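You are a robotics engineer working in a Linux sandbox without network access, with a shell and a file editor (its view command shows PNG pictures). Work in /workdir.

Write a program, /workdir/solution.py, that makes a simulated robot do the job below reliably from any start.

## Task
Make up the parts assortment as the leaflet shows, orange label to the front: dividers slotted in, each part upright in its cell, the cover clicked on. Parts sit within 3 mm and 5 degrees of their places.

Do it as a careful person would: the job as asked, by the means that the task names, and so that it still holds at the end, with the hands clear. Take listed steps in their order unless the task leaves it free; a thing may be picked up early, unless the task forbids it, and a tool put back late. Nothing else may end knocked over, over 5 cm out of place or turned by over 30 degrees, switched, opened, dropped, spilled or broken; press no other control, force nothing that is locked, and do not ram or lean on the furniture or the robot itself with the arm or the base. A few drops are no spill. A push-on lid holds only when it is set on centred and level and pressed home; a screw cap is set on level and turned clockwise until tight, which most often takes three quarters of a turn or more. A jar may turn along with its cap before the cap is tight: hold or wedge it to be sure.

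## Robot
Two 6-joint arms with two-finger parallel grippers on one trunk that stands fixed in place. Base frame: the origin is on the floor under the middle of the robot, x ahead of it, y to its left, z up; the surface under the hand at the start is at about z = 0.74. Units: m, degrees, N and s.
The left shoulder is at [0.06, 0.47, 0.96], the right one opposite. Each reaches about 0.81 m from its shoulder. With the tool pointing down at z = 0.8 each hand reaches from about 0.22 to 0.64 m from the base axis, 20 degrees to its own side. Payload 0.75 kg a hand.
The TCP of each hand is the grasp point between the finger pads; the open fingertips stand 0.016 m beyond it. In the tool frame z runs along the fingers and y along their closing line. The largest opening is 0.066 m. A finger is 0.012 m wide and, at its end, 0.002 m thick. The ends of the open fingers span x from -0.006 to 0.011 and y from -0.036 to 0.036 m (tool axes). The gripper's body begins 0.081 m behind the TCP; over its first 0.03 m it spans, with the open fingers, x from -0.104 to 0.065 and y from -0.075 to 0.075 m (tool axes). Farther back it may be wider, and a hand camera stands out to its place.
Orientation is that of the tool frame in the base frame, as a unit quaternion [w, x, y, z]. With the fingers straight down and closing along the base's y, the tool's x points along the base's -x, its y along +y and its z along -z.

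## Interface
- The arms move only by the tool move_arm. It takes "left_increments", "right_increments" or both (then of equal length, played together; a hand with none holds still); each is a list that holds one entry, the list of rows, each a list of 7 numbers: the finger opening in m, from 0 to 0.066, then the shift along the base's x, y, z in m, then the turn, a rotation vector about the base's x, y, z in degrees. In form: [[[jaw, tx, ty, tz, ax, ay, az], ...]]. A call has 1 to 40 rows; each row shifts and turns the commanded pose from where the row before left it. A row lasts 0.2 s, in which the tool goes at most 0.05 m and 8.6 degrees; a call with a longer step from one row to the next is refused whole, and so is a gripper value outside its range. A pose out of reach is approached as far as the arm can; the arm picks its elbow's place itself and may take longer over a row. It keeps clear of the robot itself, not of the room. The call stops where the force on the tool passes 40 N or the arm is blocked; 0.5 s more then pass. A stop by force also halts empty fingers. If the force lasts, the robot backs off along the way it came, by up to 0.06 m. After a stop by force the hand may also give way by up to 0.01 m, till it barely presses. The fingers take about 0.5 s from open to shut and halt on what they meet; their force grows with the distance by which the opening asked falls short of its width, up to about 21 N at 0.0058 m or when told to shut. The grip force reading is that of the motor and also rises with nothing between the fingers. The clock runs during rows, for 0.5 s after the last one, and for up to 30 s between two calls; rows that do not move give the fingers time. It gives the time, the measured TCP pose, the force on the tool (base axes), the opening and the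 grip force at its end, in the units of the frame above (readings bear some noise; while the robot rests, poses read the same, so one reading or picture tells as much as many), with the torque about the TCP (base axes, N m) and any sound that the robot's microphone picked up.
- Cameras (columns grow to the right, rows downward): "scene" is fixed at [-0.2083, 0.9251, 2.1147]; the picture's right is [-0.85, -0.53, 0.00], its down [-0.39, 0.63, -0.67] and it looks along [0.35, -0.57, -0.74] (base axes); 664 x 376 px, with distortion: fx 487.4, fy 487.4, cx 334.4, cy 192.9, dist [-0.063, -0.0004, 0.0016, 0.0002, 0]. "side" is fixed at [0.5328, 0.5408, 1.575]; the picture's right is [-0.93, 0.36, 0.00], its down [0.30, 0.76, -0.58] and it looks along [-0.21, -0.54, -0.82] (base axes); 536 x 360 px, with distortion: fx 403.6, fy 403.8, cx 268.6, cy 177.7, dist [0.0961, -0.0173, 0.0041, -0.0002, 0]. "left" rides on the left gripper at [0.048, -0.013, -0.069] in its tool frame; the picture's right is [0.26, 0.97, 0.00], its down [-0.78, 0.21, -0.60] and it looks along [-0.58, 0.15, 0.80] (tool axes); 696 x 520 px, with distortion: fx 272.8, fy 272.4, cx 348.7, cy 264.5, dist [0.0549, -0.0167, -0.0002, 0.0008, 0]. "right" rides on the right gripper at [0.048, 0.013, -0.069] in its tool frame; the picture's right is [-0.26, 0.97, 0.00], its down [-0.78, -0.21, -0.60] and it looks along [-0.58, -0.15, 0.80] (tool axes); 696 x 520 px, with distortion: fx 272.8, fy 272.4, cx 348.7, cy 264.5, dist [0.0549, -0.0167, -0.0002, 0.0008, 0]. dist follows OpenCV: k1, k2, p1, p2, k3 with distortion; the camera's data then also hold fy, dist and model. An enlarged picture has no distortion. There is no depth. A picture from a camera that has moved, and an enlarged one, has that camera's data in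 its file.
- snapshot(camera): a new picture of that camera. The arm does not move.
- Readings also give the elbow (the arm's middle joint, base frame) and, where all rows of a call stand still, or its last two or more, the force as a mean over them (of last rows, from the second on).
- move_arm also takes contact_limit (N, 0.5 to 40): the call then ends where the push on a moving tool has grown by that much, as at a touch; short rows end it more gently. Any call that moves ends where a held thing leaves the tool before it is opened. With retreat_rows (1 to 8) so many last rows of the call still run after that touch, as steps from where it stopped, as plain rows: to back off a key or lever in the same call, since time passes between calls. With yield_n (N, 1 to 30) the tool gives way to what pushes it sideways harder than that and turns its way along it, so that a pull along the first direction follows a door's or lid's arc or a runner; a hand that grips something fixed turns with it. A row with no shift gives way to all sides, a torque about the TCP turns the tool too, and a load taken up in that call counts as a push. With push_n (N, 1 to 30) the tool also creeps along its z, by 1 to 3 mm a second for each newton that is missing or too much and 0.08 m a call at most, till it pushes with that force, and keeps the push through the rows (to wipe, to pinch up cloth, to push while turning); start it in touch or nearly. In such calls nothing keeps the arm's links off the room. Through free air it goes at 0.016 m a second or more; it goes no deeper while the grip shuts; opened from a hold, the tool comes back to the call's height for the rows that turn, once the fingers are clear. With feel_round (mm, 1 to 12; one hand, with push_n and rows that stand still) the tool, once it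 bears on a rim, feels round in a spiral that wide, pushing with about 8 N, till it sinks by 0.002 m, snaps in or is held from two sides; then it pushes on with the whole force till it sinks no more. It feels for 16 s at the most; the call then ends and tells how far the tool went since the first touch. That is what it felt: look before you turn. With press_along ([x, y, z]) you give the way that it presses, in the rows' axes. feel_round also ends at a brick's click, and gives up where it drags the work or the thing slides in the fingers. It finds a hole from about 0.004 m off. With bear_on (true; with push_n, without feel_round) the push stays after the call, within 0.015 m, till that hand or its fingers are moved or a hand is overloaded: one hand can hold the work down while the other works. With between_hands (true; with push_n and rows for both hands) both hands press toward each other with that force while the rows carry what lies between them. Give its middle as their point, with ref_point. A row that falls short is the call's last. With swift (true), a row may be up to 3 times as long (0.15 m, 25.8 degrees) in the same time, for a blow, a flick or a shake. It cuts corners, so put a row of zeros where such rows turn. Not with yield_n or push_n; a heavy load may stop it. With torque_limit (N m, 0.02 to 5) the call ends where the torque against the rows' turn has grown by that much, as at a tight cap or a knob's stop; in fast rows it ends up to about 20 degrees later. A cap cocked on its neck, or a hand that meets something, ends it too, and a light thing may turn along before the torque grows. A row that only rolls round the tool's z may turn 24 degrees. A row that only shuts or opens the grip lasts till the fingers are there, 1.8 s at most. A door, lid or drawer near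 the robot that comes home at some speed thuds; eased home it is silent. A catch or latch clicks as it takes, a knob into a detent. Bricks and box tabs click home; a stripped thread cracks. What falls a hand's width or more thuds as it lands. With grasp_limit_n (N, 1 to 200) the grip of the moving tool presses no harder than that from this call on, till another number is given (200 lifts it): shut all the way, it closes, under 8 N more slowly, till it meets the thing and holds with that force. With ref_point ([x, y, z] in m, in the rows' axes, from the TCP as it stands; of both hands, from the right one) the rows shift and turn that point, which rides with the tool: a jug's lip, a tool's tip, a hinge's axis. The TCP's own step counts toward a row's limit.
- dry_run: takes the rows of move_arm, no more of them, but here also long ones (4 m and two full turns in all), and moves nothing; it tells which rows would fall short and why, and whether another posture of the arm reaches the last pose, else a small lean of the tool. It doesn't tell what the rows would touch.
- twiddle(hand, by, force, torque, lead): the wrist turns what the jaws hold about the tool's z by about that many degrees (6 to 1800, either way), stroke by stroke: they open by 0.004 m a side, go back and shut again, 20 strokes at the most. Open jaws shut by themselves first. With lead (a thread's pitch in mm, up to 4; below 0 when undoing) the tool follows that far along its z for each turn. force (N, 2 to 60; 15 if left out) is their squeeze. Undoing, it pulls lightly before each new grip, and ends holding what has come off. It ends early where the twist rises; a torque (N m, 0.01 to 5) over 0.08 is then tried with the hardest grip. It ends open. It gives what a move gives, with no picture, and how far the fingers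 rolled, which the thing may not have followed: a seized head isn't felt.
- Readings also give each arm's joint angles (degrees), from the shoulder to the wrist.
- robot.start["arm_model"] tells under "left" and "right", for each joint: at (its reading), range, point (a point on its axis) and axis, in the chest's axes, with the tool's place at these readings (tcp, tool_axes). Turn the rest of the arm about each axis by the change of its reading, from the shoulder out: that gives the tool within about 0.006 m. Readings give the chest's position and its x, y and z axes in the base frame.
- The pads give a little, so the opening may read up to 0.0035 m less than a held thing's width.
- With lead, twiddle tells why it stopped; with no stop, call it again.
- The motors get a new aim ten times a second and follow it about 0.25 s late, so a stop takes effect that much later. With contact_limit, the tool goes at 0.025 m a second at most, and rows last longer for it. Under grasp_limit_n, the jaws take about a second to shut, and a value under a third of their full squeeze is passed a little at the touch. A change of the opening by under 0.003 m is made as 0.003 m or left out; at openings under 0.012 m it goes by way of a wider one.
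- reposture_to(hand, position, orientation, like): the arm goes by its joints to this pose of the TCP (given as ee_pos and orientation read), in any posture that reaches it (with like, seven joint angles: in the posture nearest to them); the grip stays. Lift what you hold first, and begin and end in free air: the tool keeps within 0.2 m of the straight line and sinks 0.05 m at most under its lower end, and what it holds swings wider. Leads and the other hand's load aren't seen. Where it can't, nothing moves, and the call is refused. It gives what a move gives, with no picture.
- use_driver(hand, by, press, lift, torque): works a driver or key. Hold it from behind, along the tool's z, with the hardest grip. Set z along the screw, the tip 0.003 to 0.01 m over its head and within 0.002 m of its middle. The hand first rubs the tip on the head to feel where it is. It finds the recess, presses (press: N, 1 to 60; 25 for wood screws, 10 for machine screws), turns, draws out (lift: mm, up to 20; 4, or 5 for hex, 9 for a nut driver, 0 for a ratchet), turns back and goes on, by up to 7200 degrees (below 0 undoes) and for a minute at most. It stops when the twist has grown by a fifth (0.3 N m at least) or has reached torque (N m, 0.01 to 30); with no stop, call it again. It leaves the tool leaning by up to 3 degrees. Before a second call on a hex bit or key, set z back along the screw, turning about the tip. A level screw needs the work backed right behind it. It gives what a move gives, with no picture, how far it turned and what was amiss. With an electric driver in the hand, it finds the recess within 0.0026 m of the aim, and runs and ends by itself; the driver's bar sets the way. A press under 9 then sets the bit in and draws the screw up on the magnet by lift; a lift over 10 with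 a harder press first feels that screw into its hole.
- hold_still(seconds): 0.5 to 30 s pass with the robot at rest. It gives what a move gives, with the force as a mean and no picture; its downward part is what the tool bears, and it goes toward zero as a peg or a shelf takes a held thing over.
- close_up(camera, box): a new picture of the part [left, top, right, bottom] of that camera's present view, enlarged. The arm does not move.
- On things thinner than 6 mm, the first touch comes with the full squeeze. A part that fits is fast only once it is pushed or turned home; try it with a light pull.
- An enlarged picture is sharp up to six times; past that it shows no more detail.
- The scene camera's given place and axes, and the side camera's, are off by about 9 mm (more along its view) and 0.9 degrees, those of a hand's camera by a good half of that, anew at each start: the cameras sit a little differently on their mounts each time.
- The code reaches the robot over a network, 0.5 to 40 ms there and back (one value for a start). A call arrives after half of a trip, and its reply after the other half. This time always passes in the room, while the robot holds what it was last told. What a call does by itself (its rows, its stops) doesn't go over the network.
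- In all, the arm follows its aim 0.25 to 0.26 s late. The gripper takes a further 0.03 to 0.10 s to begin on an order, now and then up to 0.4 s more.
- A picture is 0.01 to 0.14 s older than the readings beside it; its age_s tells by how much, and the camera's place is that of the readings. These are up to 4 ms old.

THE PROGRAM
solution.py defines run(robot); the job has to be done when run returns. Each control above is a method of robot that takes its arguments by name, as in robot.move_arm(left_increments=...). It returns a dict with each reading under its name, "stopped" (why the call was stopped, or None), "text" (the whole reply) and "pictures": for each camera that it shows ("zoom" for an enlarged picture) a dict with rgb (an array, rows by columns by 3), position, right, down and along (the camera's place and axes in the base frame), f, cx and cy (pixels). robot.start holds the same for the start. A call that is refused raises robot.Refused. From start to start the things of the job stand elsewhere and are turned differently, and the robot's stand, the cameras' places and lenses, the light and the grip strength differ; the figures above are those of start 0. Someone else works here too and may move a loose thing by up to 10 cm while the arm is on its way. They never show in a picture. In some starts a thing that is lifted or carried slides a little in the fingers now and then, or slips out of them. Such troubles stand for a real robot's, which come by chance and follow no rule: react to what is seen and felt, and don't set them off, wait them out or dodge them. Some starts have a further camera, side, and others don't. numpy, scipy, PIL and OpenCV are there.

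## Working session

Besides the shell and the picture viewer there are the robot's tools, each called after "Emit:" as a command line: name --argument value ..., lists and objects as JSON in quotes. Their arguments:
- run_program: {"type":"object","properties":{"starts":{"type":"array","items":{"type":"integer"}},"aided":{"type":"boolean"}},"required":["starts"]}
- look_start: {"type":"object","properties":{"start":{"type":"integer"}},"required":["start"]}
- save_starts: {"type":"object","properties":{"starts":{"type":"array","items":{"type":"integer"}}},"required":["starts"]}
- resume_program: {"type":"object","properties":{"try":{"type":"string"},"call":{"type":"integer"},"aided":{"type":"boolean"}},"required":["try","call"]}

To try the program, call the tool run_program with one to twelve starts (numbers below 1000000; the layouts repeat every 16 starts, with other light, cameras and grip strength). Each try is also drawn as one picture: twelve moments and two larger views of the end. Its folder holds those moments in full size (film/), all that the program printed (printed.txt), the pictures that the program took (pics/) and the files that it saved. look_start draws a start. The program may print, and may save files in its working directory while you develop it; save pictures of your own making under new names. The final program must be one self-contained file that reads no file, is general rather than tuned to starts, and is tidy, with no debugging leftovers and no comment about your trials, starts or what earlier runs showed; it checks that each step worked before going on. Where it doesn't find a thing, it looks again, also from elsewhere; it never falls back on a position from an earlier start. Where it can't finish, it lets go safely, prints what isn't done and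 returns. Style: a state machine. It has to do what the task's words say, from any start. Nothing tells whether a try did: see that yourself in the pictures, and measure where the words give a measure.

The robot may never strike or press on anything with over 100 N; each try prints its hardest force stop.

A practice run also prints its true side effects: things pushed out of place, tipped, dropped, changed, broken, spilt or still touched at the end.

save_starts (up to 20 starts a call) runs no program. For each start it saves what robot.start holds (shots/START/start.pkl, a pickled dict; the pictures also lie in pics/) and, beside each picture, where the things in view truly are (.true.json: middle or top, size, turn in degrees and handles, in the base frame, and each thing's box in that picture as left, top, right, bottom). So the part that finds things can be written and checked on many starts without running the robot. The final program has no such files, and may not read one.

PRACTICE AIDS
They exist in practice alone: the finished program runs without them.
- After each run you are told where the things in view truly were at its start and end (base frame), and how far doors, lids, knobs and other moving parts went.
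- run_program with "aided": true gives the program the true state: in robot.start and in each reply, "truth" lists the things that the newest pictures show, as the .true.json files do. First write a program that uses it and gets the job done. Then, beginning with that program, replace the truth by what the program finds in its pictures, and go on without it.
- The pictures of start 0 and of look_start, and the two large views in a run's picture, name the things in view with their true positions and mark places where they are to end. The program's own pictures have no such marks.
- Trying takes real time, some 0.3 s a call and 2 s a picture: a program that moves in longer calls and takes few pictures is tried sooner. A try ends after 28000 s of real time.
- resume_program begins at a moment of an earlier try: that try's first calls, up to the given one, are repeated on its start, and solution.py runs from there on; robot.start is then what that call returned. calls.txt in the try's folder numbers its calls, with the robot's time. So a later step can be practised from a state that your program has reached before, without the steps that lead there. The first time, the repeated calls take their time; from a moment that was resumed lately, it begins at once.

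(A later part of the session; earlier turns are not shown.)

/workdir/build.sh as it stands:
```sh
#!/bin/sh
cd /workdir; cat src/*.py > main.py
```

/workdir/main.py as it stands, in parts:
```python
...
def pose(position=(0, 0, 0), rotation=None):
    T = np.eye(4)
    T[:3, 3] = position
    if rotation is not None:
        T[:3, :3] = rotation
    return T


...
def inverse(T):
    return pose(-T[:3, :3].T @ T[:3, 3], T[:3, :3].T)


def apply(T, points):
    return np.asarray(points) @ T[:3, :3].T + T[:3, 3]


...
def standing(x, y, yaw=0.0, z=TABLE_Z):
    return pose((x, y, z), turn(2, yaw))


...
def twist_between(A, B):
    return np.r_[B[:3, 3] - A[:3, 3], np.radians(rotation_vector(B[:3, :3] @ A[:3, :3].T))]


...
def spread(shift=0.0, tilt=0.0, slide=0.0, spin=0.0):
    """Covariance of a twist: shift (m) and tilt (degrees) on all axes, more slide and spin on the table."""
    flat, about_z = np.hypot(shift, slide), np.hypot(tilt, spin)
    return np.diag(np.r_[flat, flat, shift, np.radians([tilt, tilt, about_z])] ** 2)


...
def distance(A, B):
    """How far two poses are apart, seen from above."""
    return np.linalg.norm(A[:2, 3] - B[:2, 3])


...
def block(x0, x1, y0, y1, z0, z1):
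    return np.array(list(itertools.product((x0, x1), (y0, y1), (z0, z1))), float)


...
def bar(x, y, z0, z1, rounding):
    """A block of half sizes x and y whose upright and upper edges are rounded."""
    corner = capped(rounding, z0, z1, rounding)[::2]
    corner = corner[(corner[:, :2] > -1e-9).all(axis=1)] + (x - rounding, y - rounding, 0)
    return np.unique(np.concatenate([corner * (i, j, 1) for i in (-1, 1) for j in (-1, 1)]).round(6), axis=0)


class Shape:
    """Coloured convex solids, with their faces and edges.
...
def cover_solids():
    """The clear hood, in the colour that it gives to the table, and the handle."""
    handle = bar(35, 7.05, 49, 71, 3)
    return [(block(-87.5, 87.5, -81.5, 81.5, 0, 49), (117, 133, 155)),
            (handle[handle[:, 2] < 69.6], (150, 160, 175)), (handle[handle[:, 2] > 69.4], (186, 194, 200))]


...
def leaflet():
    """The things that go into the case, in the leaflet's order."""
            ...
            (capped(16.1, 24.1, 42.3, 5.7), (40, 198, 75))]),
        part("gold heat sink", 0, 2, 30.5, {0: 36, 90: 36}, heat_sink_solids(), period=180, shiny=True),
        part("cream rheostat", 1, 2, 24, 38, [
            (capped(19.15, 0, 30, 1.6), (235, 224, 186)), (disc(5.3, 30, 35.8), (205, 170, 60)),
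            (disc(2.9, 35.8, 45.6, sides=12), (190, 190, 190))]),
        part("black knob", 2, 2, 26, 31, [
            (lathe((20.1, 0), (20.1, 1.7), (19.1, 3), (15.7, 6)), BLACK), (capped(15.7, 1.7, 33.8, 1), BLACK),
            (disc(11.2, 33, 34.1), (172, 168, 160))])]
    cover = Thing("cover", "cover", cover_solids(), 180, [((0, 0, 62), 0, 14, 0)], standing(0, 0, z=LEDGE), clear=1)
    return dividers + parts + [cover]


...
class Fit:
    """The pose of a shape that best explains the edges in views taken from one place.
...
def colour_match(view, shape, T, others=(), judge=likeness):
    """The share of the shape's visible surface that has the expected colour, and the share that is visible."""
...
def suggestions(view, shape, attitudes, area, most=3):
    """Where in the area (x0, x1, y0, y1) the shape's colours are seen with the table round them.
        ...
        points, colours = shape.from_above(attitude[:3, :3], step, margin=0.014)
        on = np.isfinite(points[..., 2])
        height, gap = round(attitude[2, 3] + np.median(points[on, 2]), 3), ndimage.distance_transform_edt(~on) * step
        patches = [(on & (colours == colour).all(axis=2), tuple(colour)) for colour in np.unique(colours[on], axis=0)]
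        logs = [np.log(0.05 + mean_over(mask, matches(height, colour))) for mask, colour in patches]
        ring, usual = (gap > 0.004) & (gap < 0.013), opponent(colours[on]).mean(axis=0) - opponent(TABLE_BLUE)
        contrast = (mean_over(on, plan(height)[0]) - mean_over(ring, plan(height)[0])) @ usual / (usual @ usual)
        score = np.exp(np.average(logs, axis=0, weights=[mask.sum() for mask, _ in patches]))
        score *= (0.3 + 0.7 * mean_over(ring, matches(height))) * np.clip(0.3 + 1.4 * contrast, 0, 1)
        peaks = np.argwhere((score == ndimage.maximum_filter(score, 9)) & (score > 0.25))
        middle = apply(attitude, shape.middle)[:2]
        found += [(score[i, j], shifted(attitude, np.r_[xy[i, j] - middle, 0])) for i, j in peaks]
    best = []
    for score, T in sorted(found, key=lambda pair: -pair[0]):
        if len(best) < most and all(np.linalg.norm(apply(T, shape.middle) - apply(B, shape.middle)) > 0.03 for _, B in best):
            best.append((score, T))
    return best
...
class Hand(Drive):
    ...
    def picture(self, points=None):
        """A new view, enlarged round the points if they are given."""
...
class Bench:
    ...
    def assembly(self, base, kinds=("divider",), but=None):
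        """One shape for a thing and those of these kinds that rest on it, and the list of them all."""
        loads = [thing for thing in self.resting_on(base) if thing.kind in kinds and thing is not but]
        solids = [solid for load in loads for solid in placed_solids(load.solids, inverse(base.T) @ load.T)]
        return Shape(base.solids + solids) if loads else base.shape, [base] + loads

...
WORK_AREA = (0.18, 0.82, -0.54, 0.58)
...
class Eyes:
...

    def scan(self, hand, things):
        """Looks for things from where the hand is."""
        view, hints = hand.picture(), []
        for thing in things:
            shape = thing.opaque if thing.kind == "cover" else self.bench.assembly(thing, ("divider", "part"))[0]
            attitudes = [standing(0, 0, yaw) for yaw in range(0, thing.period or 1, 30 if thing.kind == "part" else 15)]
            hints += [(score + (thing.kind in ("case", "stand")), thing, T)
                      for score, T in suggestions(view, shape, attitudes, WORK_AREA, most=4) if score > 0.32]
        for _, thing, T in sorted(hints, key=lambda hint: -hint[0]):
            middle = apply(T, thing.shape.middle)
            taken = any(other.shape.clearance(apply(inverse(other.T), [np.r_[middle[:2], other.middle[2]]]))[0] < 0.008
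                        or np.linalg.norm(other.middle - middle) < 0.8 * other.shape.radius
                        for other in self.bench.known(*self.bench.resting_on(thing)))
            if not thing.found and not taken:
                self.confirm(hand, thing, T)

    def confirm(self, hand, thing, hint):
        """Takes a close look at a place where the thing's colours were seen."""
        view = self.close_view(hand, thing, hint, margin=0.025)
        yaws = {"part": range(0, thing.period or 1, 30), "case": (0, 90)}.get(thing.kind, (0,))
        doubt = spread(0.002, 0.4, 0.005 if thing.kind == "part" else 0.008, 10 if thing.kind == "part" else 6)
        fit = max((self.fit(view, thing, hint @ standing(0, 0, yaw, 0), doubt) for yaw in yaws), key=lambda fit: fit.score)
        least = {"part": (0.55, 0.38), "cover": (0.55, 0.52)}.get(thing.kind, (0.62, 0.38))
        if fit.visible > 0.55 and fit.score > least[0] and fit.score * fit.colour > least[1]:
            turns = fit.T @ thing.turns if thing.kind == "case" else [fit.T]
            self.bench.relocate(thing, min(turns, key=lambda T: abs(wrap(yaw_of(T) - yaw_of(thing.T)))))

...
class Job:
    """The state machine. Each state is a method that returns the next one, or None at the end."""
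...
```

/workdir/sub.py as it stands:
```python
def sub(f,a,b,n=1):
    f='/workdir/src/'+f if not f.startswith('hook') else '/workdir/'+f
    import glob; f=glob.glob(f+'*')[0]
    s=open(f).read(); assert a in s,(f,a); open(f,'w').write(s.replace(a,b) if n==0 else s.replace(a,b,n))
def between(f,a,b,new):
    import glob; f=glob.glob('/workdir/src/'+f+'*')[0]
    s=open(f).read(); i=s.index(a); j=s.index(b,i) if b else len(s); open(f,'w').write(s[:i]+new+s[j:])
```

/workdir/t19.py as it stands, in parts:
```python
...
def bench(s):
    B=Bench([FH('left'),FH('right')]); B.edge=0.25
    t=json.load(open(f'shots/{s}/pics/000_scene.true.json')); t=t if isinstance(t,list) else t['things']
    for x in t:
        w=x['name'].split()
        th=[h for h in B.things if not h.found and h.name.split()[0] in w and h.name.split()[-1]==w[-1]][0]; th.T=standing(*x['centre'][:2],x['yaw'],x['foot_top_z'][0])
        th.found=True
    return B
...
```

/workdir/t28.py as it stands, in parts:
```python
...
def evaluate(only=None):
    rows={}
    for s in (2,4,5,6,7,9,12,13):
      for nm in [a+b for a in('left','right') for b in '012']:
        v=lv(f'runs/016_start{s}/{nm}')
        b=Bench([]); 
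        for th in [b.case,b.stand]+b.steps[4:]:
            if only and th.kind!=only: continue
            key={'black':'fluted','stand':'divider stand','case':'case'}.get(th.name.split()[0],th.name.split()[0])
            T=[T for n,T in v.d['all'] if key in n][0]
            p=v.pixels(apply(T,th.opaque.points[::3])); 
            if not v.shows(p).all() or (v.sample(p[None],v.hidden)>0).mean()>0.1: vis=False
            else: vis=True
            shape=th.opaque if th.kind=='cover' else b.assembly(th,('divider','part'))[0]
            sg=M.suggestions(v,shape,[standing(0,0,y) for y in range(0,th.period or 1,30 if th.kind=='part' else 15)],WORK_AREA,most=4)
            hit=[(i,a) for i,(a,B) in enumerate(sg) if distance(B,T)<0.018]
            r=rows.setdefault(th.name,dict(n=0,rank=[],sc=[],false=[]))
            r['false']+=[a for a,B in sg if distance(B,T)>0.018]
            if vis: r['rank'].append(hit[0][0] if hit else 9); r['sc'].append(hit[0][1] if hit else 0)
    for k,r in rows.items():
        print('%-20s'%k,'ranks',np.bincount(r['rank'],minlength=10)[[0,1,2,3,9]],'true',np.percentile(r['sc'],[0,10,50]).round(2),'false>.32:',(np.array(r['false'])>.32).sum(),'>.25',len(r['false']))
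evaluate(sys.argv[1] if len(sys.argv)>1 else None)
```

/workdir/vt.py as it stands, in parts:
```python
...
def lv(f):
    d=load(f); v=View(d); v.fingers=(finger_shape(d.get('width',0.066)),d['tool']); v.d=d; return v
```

View /workdir/my/m.png

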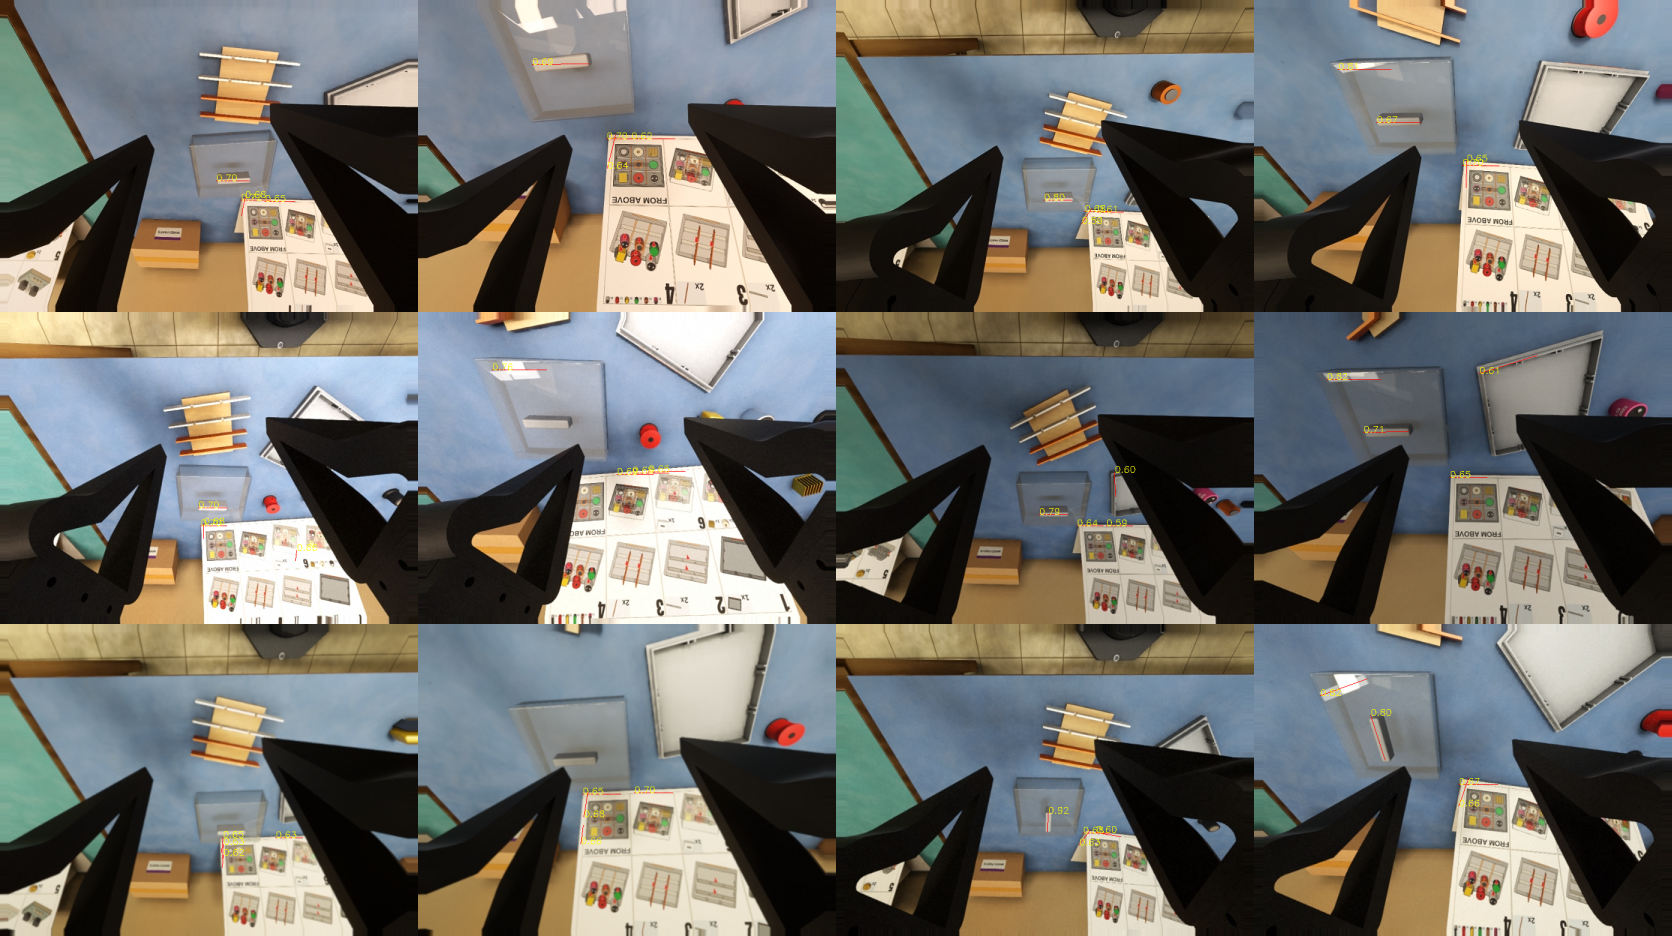

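```bash
cd /workdir; python3 - <<'E'
from sub import *
sub('35','np.clip(0.3 + 1.4 * contrast, 0, 1)','np.clip(0.45 + 1.5 * contrast, 0, 1)')
E
sh build.sh; cat > t29.py <<'E'
from vt import *
cov=leaflet()[-1]; ims=[]
for s in (2,4,5,6,7,9,12,13):
  for nm in ('right0','right1','right2'):
    v=lv(f'runs/016_start{s}/{nm}'); T=[T for n,T in v.d['all'] if 'cover' in n][0]
    sg=suggestions(v,cov.opaque,[standing(0,0,y) for y in range(0,180,15)],WORK_AREA,most=12)
    print(s,nm,' '.join(('*' if distance(B,T)<.018 else '')+'%.2f/%.2f'%(a,colour_match(v,cov.shape,B,[v.fingers])[0]) for a,B in sg))
E
python3 t29.py
```

```text
2 right0 0.72/0.74 *0.70/0.91 0.68/0.76 0.66/0.68 0.62/0.63 0.58/0.63 0.58/0.71 0.57/0.76 0.57/0.74 0.54/0.66 0.54/0.60 0.53/0.67
2 right1 0.76/0.63 0.71/0.62 0.69/0.52 0.68/0.64 0.68/0.61 0.64/0.79 0.61/0.56 0.61/0.59 0.60/0.82 0.56/0.47 0.55/0.56 0.55/0.82
2 right2 *0.80/0.94 0.70/0.75 0.64/0.70 0.62/0.71 0.60/0.57 0.60/0.60 0.58/0.64 0.57/0.93 0.57/0.77 0.51/0.85 0.50/0.53 0.49/0.89
4 right0 *0.80/0.87 0.68/0.67 0.61/0.62 0.60/0.66 0.59/0.66 0.57/0.59 0.56/0.59 0.55/0.78 0.54/0.77 0.51/0.70 0.49/0.64 0.49/0.63
4 right1 0.67/0.61 0.65/0.60 0.63/0.66 0.60/0.62 0.60/0.61 0.60/0.60 0.60/0.60 0.59/0.61 0.59/0.51 0.59/0.61 0.55/0.80 0.55/0.67
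4 right2 0.81/0.75 *0.73/0.96 0.70/0.68 0.66/0.70 0.65/0.68 0.62/0.72 0.61/0.62 0.60/0.58 0.59/0.63 0.56/0.87 0.55/0.69 0.55/0.72
5 right0 *0.81/0.84 0.65/0.74 0.63/0.80 0.62/0.65 0.56/0.71 0.55/0.62 0.53/0.72 0.51/0.71 0.49/0.73 0.46/0.77 0.45/0.58 0.44/0.73
5 right1 0.68/0.59 0.66/0.62 0.66/0.62 0.65/0.69 0.61/0.61 0.61/0.57 0.61/0.66 0.57/0.51 0.56/0.69 0.54/0.65 0.53/0.71 0.52/0.60
5 right2 *0.71/0.94 0.71/0.85 0.69/0.77 0.67/0.69 0.67/0.72 0.57/0.83 0.55/0.72 0.54/0.55 0.54/0.76 0.54/0.82 0.53/0.85 0.52/0.75
6 right0 0.78/0.80 *0.77/0.88 0.72/0.66 0.69/0.60 0.68/0.79 0.68/0.62 0.67/0.72 0.67/0.63 0.66/0.56 0.66/0.58 0.66/0.55 0.66/0.57
6 right1 0.79/0.65 0.78/0.59 0.74/0.66 0.74/0.63 0.72/0.61 0.68/0.61 0.66/0.61 0.65/0.56 0.65/0.75 0.65/0.60 0.64/0.58 0.64/0.61
6 right2 0.79/0.80 *0.77/0.95 0.70/0.83 0.69/0.61 0.68/0.60 0.64/0.66 0.63/0.81 0.61/0.63 0.59/0.60 0.59/0.79 0.56/0.65 0.56/0.59
7 right0 *0.93/0.81 0.64/0.65 0.56/0.69 0.47/0.68 0.47/0.72 0.47/0.69 0.46/0.44 0.45/0.67 0.45/0.58 0.44/0.54 0.42/0.58 0.41/0.68
7 right1 0.67/0.65 0.65/0.61 0.64/0.69 0.63/0.56 0.62/0.53 0.59/0.61 0.58/0.52 0.57/0.57 0.57/0.55 0.57/0.57 0.57/0.53 0.57/0.59
7 right2 *0.81/0.93 0.69/0.71 0.61/0.67 0.59/0.71 0.58/0.77 0.56/0.68 0.55/0.79 0.55/0.73 0.53/0.87 0.48/0.68 0.42/0.67 0.41/0.77
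9 right0 *0.79/0.87 0.64/0.65 0.61/0.69 0.59/0.57 0.58/0.69 0.57/0.67 0.57/0.77 0.55/0.55 0.51/0.54 0.50/0.69 0.49/0.62 0.48/0.64
9 right1 0.65/0.63 0.65/0.50 0.63/0.70 0.63/0.51 0.58/0.55 0.58/0.56 0.55/0.49 0.55/0.46 0.54/0.60 0.52/0.65 0.51/0.56 0.51/0.54
9 right2 0.82/0.80 *0.71/0.94 0.68/0.75 0.67/0.80 0.65/0.69 0.62/0.88 0.61/0.77 0.60/0.69 0.60/0.72 0.56/0.61 0.56/0.54 0.56/0.58
12 right0 0.71/0.72 *0.67/0.84 0.65/0.77 0.63/0.73 0.62/0.64 0.60/0.69 0.58/0.75 0.54/0.76 0.52/0.49 0.51/0.53 0.51/0.76 0.51/0.47
12 right1 0.78/0.62 0.73/0.63 0.72/0.62 0.72/0.66 0.71/0.56 0.64/0.66 0.63/0.51 0.62/0.66 0.61/0.60 0.59/0.71 0.53/0.71 0.52/0.71
12 right2 0.74/0.82 0.72/0.71 0.68/0.78 0.66/0.57 0.65/0.78 0.63/0.79 *0.63/0.94 0.58/0.67 0.55/0.82 0.54/0.55 0.54/0.72 0.53/0.77
13 right0 *0.92/0.89 0.68/0.66 0.63/0.66 0.61/0.59 0.56/0.61 0.53/0.68 0.53/0.56 0.53/0.77 0.53/0.69 0.50/0.62 0.50/0.60 0.50/0.80
13 right1 0.68/0.53 0.67/0.57 0.62/0.74 0.60/0.62 0.60/0.53 0.60/0.54 0.60/0.58 0.60/0.60 0.60/0.56 0.58/0.74 0.57/0.52 0.54/0.77
13 right2 0.82/0.84 *0.80/0.93 0.69/0.75 0.67/0.66 0.66/0.66 0.62/0.79 0.62/0.73 0.59/0.63 0.59/0.78 0.58/0.58 0.57/0.62 0.55/0.83
```

```bash
cd /workdir; cat > t30.py <<'E'
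from vt import *
vs=[]
for s in (2,4,5,6,7,9,12,13):
    v=lv(f'runs/016_start{s}/cover_clear'); vs.append((v,[T for n,T in v.d['all'] if 'cover' in n][0]))
for n in ('2z0','2z1','0z0','0z1','5z0','5z1','1z0','3z0'):
    v=lv(f'runs/015_start11/cover_clear_{n}'); vs.append((v,v.d['T']))
def test(x=35,y=7.05,z0=49,r=3,ring=None):
    h=bar(x,y,z0,71,r); zr=71-r/2
    S=Shape([(block(-87.5,87.5,-81.5,81.5,0,z0),(117,133,155)),(h[h[:,2]<zr+.1],(150,160,175)),(h[h[:,2]>zr-.1],(186,194,200))],clear=1)
    out=[]
    for v,T in vs:
        f=Fit([v],S,T,spread(.002,1.0,.003,2),[v.fingers]); e=apply(inverse(T),v.eye); d=inverse(T)@f.T
        out.append([f.score,np.degrees(twist_between(pose(),d)[3])*np.sign(e[1]),d[2,3]*1e3])
    out=np.array(out); print(x,y,z0,r,'score',out[:8,0].mean().round(3),out[8:,0].mean().round(3),'tilt',np.median(out[:8,1]).round(2),np.median(out[8:,1]).round(2),'z',np.median(out[:,2]).round(2))
test()
for z0 in (50,51,52,53): test(z0=z0)
for y in (6.8,7.3): test(y=y,z0=51)
for r in (2,2.5,3.5): test(r=r,z0=51)
E
python3 t30.py
```

```text
35 7.05 49 3 score 0.802 0.794 tilt -2.12 -0.66 z 1.85
35 7.05 50 3 score 0.793 0.792 tilt -1.42 -0.54 z 3.68
35 7.05 51 3 score 0.779 0.788 tilt -0.7 -0.44 z 3.64
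35 7.05 52 3 score 0.766 0.785 tilt -0.27 -0.32 z 3.83
35 7.05 53 3 score 0.743 0.78 tilt -0.31 0.05 z 3.82
35 6.8 51 3 score 0.692 0.775 tilt -1.2 -0.6 z 7.75
35 7.3 51 3 score 0.826 0.785 tilt -0.26 -0.2 z -0.39
35 7.05 51 2 score 0.772 0.741 tilt -0.56 -0.22 z 1.17
35 7.05 51 2.5 score 0.777 0.776 tilt -0.63 -0.33 z 2.1
35 7.05 51 3.5 score 0.77 0.793 tilt -0.72 -0.46 z 5.32
```

```bash
cd /workdir; sed -i '/^test()/,$d' t30.py; cat >> t30.py <<'E'
for x in (35,35.25):
  for y in (7.2,7.4):
    for z0 in (50,51.5):
      for r in (2.6,3.2): test(x,y,z0,r)
E
python3 t30.py
```

```text
35 7.2 50 2.6 score 0.826 0.781 tilt -1.13 -0.39 z -0.68
35 7.2 50 3.2 score 0.838 0.795 tilt -1.13 -0.41 z 0.72
35 7.2 51.5 2.6 score 0.795 0.777 tilt 0.07 -0.2 z -0.08
35 7.2 51.5 3.2 score 0.802 0.791 tilt -0.21 -0.34 z 1.67
35 7.4 50 2.6 score 0.803 0.769 tilt -0.74 -0.04 z -3.85
35 7.4 50 3.2 score 0.837 0.785 tilt -0.88 -0.21 z -2.02
35 7.4 51.5 2.6 score 0.803 0.764 tilt 0.62 0.04 z -3.41
35 7.4 51.5 3.2 score 0.824 0.781 tilt 0.47 -0.12 z -1.44
35.25 7.2 50 2.6 score 0.816 0.781 tilt -1.13 -0.38 z -0.97
35.25 7.2 50 3.2 score 0.821 0.796 tilt -1.16 -0.39 z 0.37
35.25 7.2 51.5 2.6 score 0.783 0.777 tilt 0.03 -0.22 z -0.29
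35.25 7.2 51.5 3.2 score 0.794 0.791 tilt -0.27 -0.39 z 1.68
35.25 7.4 50 2.6 score 0.81 0.77 tilt -0.77 -0.02 z -3.91
35.25 7.4 50 3.2 score 0.841 0.785 tilt -0.82 -0.16 z -2.08
35.25 7.4 51.5 2.6 score 0.806 0.765 tilt 0.65 0.04 z -3.41
35.25 7.4 51.5 3.2 score 0.819 0.783 tilt 0.48 -0.13 z -1.49
```

```bash
cd /workdir; python3 - <<'E'
from sub import *
sub('20','handle = bar(35, 7.05, 49, 71, 3)','handle = bar(35, 7.25, 51, 71, 3)')
sub('20','81.5, 0, 49), (117','81.5, 0, 51), (117')
sub('20','[((0, 0, 62), 0, 14, 0)]','[((0, 0, 63.5), 0, 14, 0)]')
between('70','    def scan(','        for _, thing, T in sorted','''    def hints(self, view, thing):
        """The likeliest poses of a thing by its colours, each with a score."""
        shape = self.bench.assembly(thing, ("divider", "part"))[0]
        attitudes = [standing(0, 0, yaw) for yaw in range(0, thing.period or 1, 30 if thing.kind == "part" else 15)]
        found = [(score * colour_match(view, shape, T, [view.fingers])[0] ** (2 if thing.kind == "cover" else 0.5), T)
                 for score, T in suggestions(view, thing.opaque if thing.kind == "cover" else shape, attitudes, WORK_AREA, 8)]
        return sorted((pair for pair in found if pair[0] > 0.22), key=lambda pair: -pair[0])[:3]

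    def scan(self, hand, things):
        """Looks for things from where the hand is."""
        view = hand.picture()
        hints = [(score + (thing.kind in ("case", "stand")), thing, T) for thing in things for score, T in self.hints(view, thing)]
''')
sub('70','''least = {"part": (0.55, 0.38), "cover": (0.55, 0.52)}''','''least = {"part": (0.55, 0.38), "cover": (0.6, 0.54)}''')
sub('70','fit.visible > 0.55 and','fit.visible > (0.15 if thing.kind == "cover" else 0.55) and')
E
sh build.sh; sed -i 's/^            shape=th.opaque.*$//; s/^            sg=M.suggestions.*$/            sg=M.Eyes(b).hints(v,th)/; s/>.32).sum()/>.3).sum()/' t28.py; python3 t28.py
```

```text
case                 ranks [8 0 0 0 2] true [0.   0.   0.56] false>.32: 79 >.25 104
stand                ranks [13  0  0  0  0] true [0.41 0.42 0.48] false>.32: 18 >.25 32
yellow transformer   ranks [12  0  0  0  2] true [0.   0.07 0.46] false>.32: 0 >.25 2
red spool            ranks [19  0  0  0  0] true [0.41 0.42 0.49] false>.32: 0 >.25 2
silver capacitor     ranks [13  1  0  0  0] true [0.37 0.54 0.72] false>.32: 73 >.25 125
pink capacitor       ranks [7 6 0 0 0] true [0.32 0.34 0.43] false>.32: 12 >.25 18
copper choke         ranks [17  0  0  0  1] true [0.   0.29 0.45] false>.32: 0 >.25 0
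green lamp           ranks [15  0  0  0  0] true [0.37 0.38 0.41] false>.32: 0 >.25 1
gold heat sink       ranks [12  1  0  0  2] true [0.   0.09 0.29] false>.32: 2 >.25 12
cream rheostat       ranks [13  1  0  0  2] true [0.   0.15 0.49] false>.32: 34 >.25 99
black knob           ranks [19  0  0  0  0] true [0.27 0.29 0.4 ] false>.32: 0 >.25 0
cover                ranks [16  0  0  0  0] true [0.36 0.51 0.61] false>.32: 53 >.25 109
```

```bash
cd /workdir; python3 - <<'E'
from sub import *
sub('70','pair[0] > 0.22','pair[0] > 0.18')
E
sh build.sh; cat ex2.py; cat brief.sh lg.sh; cat > ex3.py <<'E'
import hook
from hook import M,L,np
def entry(robot):
    job=M.Job(robot); rl=job.read_label
    def read_label():
        r=rl()
        job.bench.steps=[job.bench.cover]; job.inspected=True
        return r
    job.read_label=read_label
    job.run()
def run(robot): hook.run(robot,entry)
E
printf "import sys; sys.path.insert(0,'/workdir')\nfrom ex3 import run\n" > solution.py
```

```text
import hook, main as M, numpy as np
from main import *
L=hook.L
def insert(self):
    _, hand, thing, _, goal = self.plan
    helper, depth = self.other(hand), RIM - thing.seat[2, 3]
    watch = self.eyes.vantage(helper, self.case.middle, 0.41, -55 * np.sign(helper.chain.shoulder[1]), above=-22)
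    if watch is not None: self.travel(helper, watch)
    tool = goal @ inverse(hand.hold); k=self.bench.steps.index(thing); N={0:18,1:0,2:18,3:0}[k]
    for attempt in range(N+8):
        hand.line(lifted(tool, depth + 0.007))
        tool = self.take_aim()
        if tool is None: break
        deg=(0,0.35,0.7)[attempt%3] if attempt<N else 0.35
        hand.settle(lifted(tool, depth + 0.0035), near(0.0012, 0.003, lever=0.08), tries=8)
        hand.wiggle(lifted(tool, depth - 0.008),deg,14)
        before=self.case.T
        entered = self.take_aim()
        if entered is None: break
        tool = entered; o=self.stands_over(thing)
        L('TRY',k,deg,int(o<depth-0.003),'%.1f'%(o*1e3),'%.1f'%tilt_of(thing.T),twist_between(self.plan.goal,thing.T)[:2]*1e3,'case moved %.1f'%(distance(before,self.case.T)*1e3))
        if o < depth - 0.003 and attempt>=N:
            hand.line(lifted(tool, -0.004), free=False)
            if hand.tool[2, 3] < tool[2, 3] + 0.002:
                if k==2: self.let_go(hand,0.014); return None
                return self.release
    return self.withdraw
def entry(robot):
    M.Job.insert=insert
    job=M.Job(robot); job.missing=lambda:[t for t in job.bench.things[:-1] if not t.found and not (t.base and not t.base.found)]
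    job.run()
def run(robot): hook.run(robot,entry)
#!/bin/sh
for d in "$@"; do echo "== $d"; grep -E 'PICK|DRAG|CHECK|BAD|!!|lost|withdraw|search|give_up|END|VERDICT|Error|over ' $d/log.txt | grep -v '<genexpr>' | awk '{k=$0; if ($1=="fit" && $2==last) next; last=($1=="fit")?$2:""; print}' | sed 's/^ *//; s/ divider//; s/measure_load/load/; s/measure //; s/  */ /g; s/ (.*) -> (.*)//; s/ t[0-9]* / /; s/ pitch / p/; s/ cost / c/; s/ miss .*//; s/ d \[.*//' | cut -c1-420 | tr '\n' '|'; echo; done
#!/bin/sh
# lg.sh run pattern-start [n]
sed -n "/$2/,\$p" runs/$1/log.txt | cut -c1-175 | sed 's/^ *//; s/ divider//; s/measure_load/load/; s/measure //; s/<genexpr>/conf/; s/  */ /g' | head -${3:-40}
```

Emit:
run_program --starts '[2,3,9]' --aided true

```text
start 2: the program ran to its end; ended at 271 s after 188 calls; force stops 0; side effects: none; picture: runs/025_start2/film.png
truly, at the start (base frame, m): grey assortment case middle [0.361, -0.029, 0.752], turned 115.0 degrees; long white divider middle [0.269, -0.294, 0.754], turned -95.0 degrees; long white divider middle [0.302, -0.297, 0.754], turned -95.0 degrees; short orange divider middle [0.335, -0.299, 0.754], turned -95.0 degrees; short orange divider middle [0.367, -0.302, 0.754], turned -95.0 degrees; silver capacitor middle [0.48, 0.301, 0.763], turned 156.0 degrees; red wire spool middle [0.572, -0.032, 0.758], turned 74.0 degrees; yellow transformer middle [0.267, 0.154, 0.759], turned -143.0 degrees; green pilot lamp middle [0.625, 0.244, 0.761], turned -10.0 degrees; copper choke middle [0.457, 0.147, 0.758], turned -130.0 degrees; pink capacitor middle [0.503, 0.229, 0.761], turned 27.0 degrees; gold heat sink middle [0.359, 0.156, 0.757], turned -141.0 degrees; cream rheostat middle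 [0.256, 0.297, 0.763], turned -168.0 degrees; fluted black knob middle [0.642, 0.346, 0.757], turned 173.0 degrees; clear cover middle [0.489, -0.305, 0.775], turned -85.0 degrees; divider stand middle [0.318, -0.298, 0.745], turned -95.0 degrees
truly, at the end (base frame, m): grey assortment case middle [0.343, 0.004, 0.752], turned -91.0 degrees; long white divider middle [0.269, -0.294, 0.754], turned -95.0 degrees; long white divider middle [0.302, -0.297, 0.754], turned -95.0 degrees; short orange divider middle [0.335, -0.299, 0.754], turned -95.0 degrees; short orange divider middle [0.367, -0.302, 0.754], turned -95.0 degrees; silver capacitor middle [0.48, 0.301, 0.763], turned 156.0 degrees; red wire spool middle [0.572, -0.032, 0.758], turned 74.0 degrees; yellow transformer middle [0.267, 0.154, 0.759], turned -143.0 degrees; green pilot lamp middle [0.625, 0.244, 0.761], turned -10.0 degrees; copper choke middle [0.457, 0.147, 0.758], turned -130.0 degrees; pink capacitor middle [0.503, 0.229, 0.761], turned 27.0 degrees; gold heat sink middle [0.359, 0.156, 0.757], turned -141.0 degrees; cream rheostat middle [0.256, 0.297, 0.763], turned -168.0 degrees; fluted black knob middle [0.642, 0.346, 0.757], turned 173.0 degrees; clear cover middle [0.343, 0.004, 0.788], turned -91.0 degrees; divider stand middle [0.318, -0.298, 0.745], turned -95.0 degrees
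Stopped because not found: cover.
Not done: cover

start 3: the program ran to its end; ended at 169 s after 122 calls; force stops 0; side effects: none; picture: runs/025_start3/film.png
truly, at the start (base frame, m): grey assortment case middle [0.421, -0.034, 0.752], turned -95.0 degrees; long white divider middle [0.29, -0.276, 0.754], turned -76.0 degrees; long white divider middle [0.322, -0.268, 0.754], turned -76.0 degrees; short orange divider middle [0.354, -0.26, 0.754], turned -76.0 degrees; short orange divider middle [0.386, -0.252, 0.754], turned -76.0 degrees; silver capacitor middle [0.381, 0.392, 0.763], turned 3.0 degrees; red wire spool middle [0.578, -0.032, 0.758], turned -172.0 degrees; yellow transformer middle [0.488, 0.132, 0.759], turned 91.0 degrees; green pilot lamp middle [0.328, 0.25, 0.761], turned 145.0 degrees; copper choke middle [0.513, 0.205, 0.758], turned 143.0 degrees; pink capacitor middle [0.596, 0.298, 0.761], turned 21.0 degrees; gold heat sink middle [0.243, 0.169, 0.757], turned -65.0 degrees; cream rheostat middle [0.349, 0.131, 0.763], turned -31.0 degrees; fluted black knob middle [0.588, 0.101, 0.757], turned -110.0 degrees; clear cover middle [0.531, -0.252, 0.775], turned -96.0 degrees; divider stand middle [0.338, -0.264, 0.745], turned -76.0 degrees
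truly, at the end (base frame, m): grey assortment case middle [0.421, -0.034, 0.752], turned -95.0 degrees; long white divider middle [0.29, -0.276, 0.754], turned -76.0 degrees; long white divider middle [0.322, -0.268, 0.754], turned -76.0 degrees; short orange divider middle [0.354, -0.26, 0.754], turned -76.0 degrees; short orange divider middle [0.386, -0.252, 0.754], turned -76.0 degrees; silver capacitor middle [0.381, 0.392, 0.763], turned 3.0 degrees; red wire spool middle [0.578, -0.032, 0.758], turned -172.0 degrees; yellow transformer middle [0.488, 0.132, 0.759], turned 91.0 degrees; green pilot lamp middle [0.328, 0.25, 0.761], turned 145.0 degrees; copper choke middle [0.513, 0.205, 0.758], turned 143.0 degrees; pink capacitor middle [0.596, 0.298, 0.761], turned 21.0 degrees; gold heat sink middle [0.243, 0.169, 0.757], turned -65.0 degrees; cream rheostat middle [0.349, 0.131, 0.763], turned -31.0 degrees; fluted black knob middle [0.588, 0.101, 0.757], turned -110.0 degrees; clear cover middle [0.531, -0.252, 0.775], turned -96.0 degrees; divider stand middle [0.338, -0.264, 0.745], turned -76.0 degrees
Stopped because the cover would not go into its place.
Not done: cover

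start 9: the program ran to its end; ended at 263 s after 181 calls; force stops 0; side effects: none; picture: runs/025_start9/film.png
truly, at the start (base frame, m): grey assortment case middle [0.536, -0.085, 0.752], turned 104.0 degrees; long white divider middle [0.323, -0.349, 0.754], turned -63.0 degrees; long white divider middle [0.353, -0.334, 0.754], turned -63.0 degrees; short orange divider middle [0.382, -0.319, 0.754], turned -63.0 degrees; short orange divider middle [0.412, -0.304, 0.754], turned -63.0 degrees; silver capacitor middle [0.398, 0.136, 0.763], turned -128.0 degrees; red wire spool middle [0.331, 0.163, 0.758], turned -117.0 degrees; yellow transformer middle [0.541, 0.393, 0.759], turned 138.0 degrees; green pilot lamp middle [0.59, 0.236, 0.761], turned -65.0 degrees; copper choke middle [0.594, 0.168, 0.758], turned 55.0 degrees; pink capacitor middle [0.54, 0.07, 0.761], turned 9.0 degrees; gold heat sink middle [0.305, 0.093, 0.757], turned 100.0 degrees; cream rheostat middle [0.468, 0.347, 0.763], turned -23.0 degrees; fluted black knob middle [0.423, 0.226, 0.757], turned 36.0 degrees; clear cover middle [0.562, -0.33, 0.775], turned -89.0 degrees; divider stand middle [0.368, -0.326, 0.745], turned -63.0 degrees
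truly, at the end (base frame, m): grey assortment case middle [0.343, -0.052, 0.752], turned -91.0 degrees; long white divider middle [0.323, -0.349, 0.754], turned -63.0 degrees; long white divider middle [0.353, -0.334, 0.754], turned -63.0 degrees; short orange divider middle [0.382, -0.319, 0.754], turned -63.0 degrees; short orange divider middle [0.412, -0.304, 0.754], turned -63.0 degrees; silver capacitor middle [0.398, 0.136, 0.763], turned -128.0 degrees; red wire spool middle [0.331, 0.163, 0.758], turned -117.0 degrees; yellow transformer middle [0.541, 0.393, 0.759], turned 138.0 degrees; green pilot lamp middle [0.59, 0.236, 0.761], turned -65.0 degrees; copper choke middle [0.594, 0.168, 0.758], turned 55.0 degrees; pink capacitor middle [0.54, 0.07, 0.761], turned 9.0 degrees; gold heat sink middle [0.305, 0.093, 0.757], turned 100.0 degrees; cream rheostat middle [0.468, 0.347, 0.763], turned -23.0 degrees; fluted black knob middle [0.423, 0.226, 0.757], turned 36.0 degrees; clear cover middle [0.343, -0.052, 0.788], turned -91.0 degrees; divider stand middle [0.368, -0.326, 0.745], turned -63.0 degrees
Stopped because not found: cover.
Not done: cover
```

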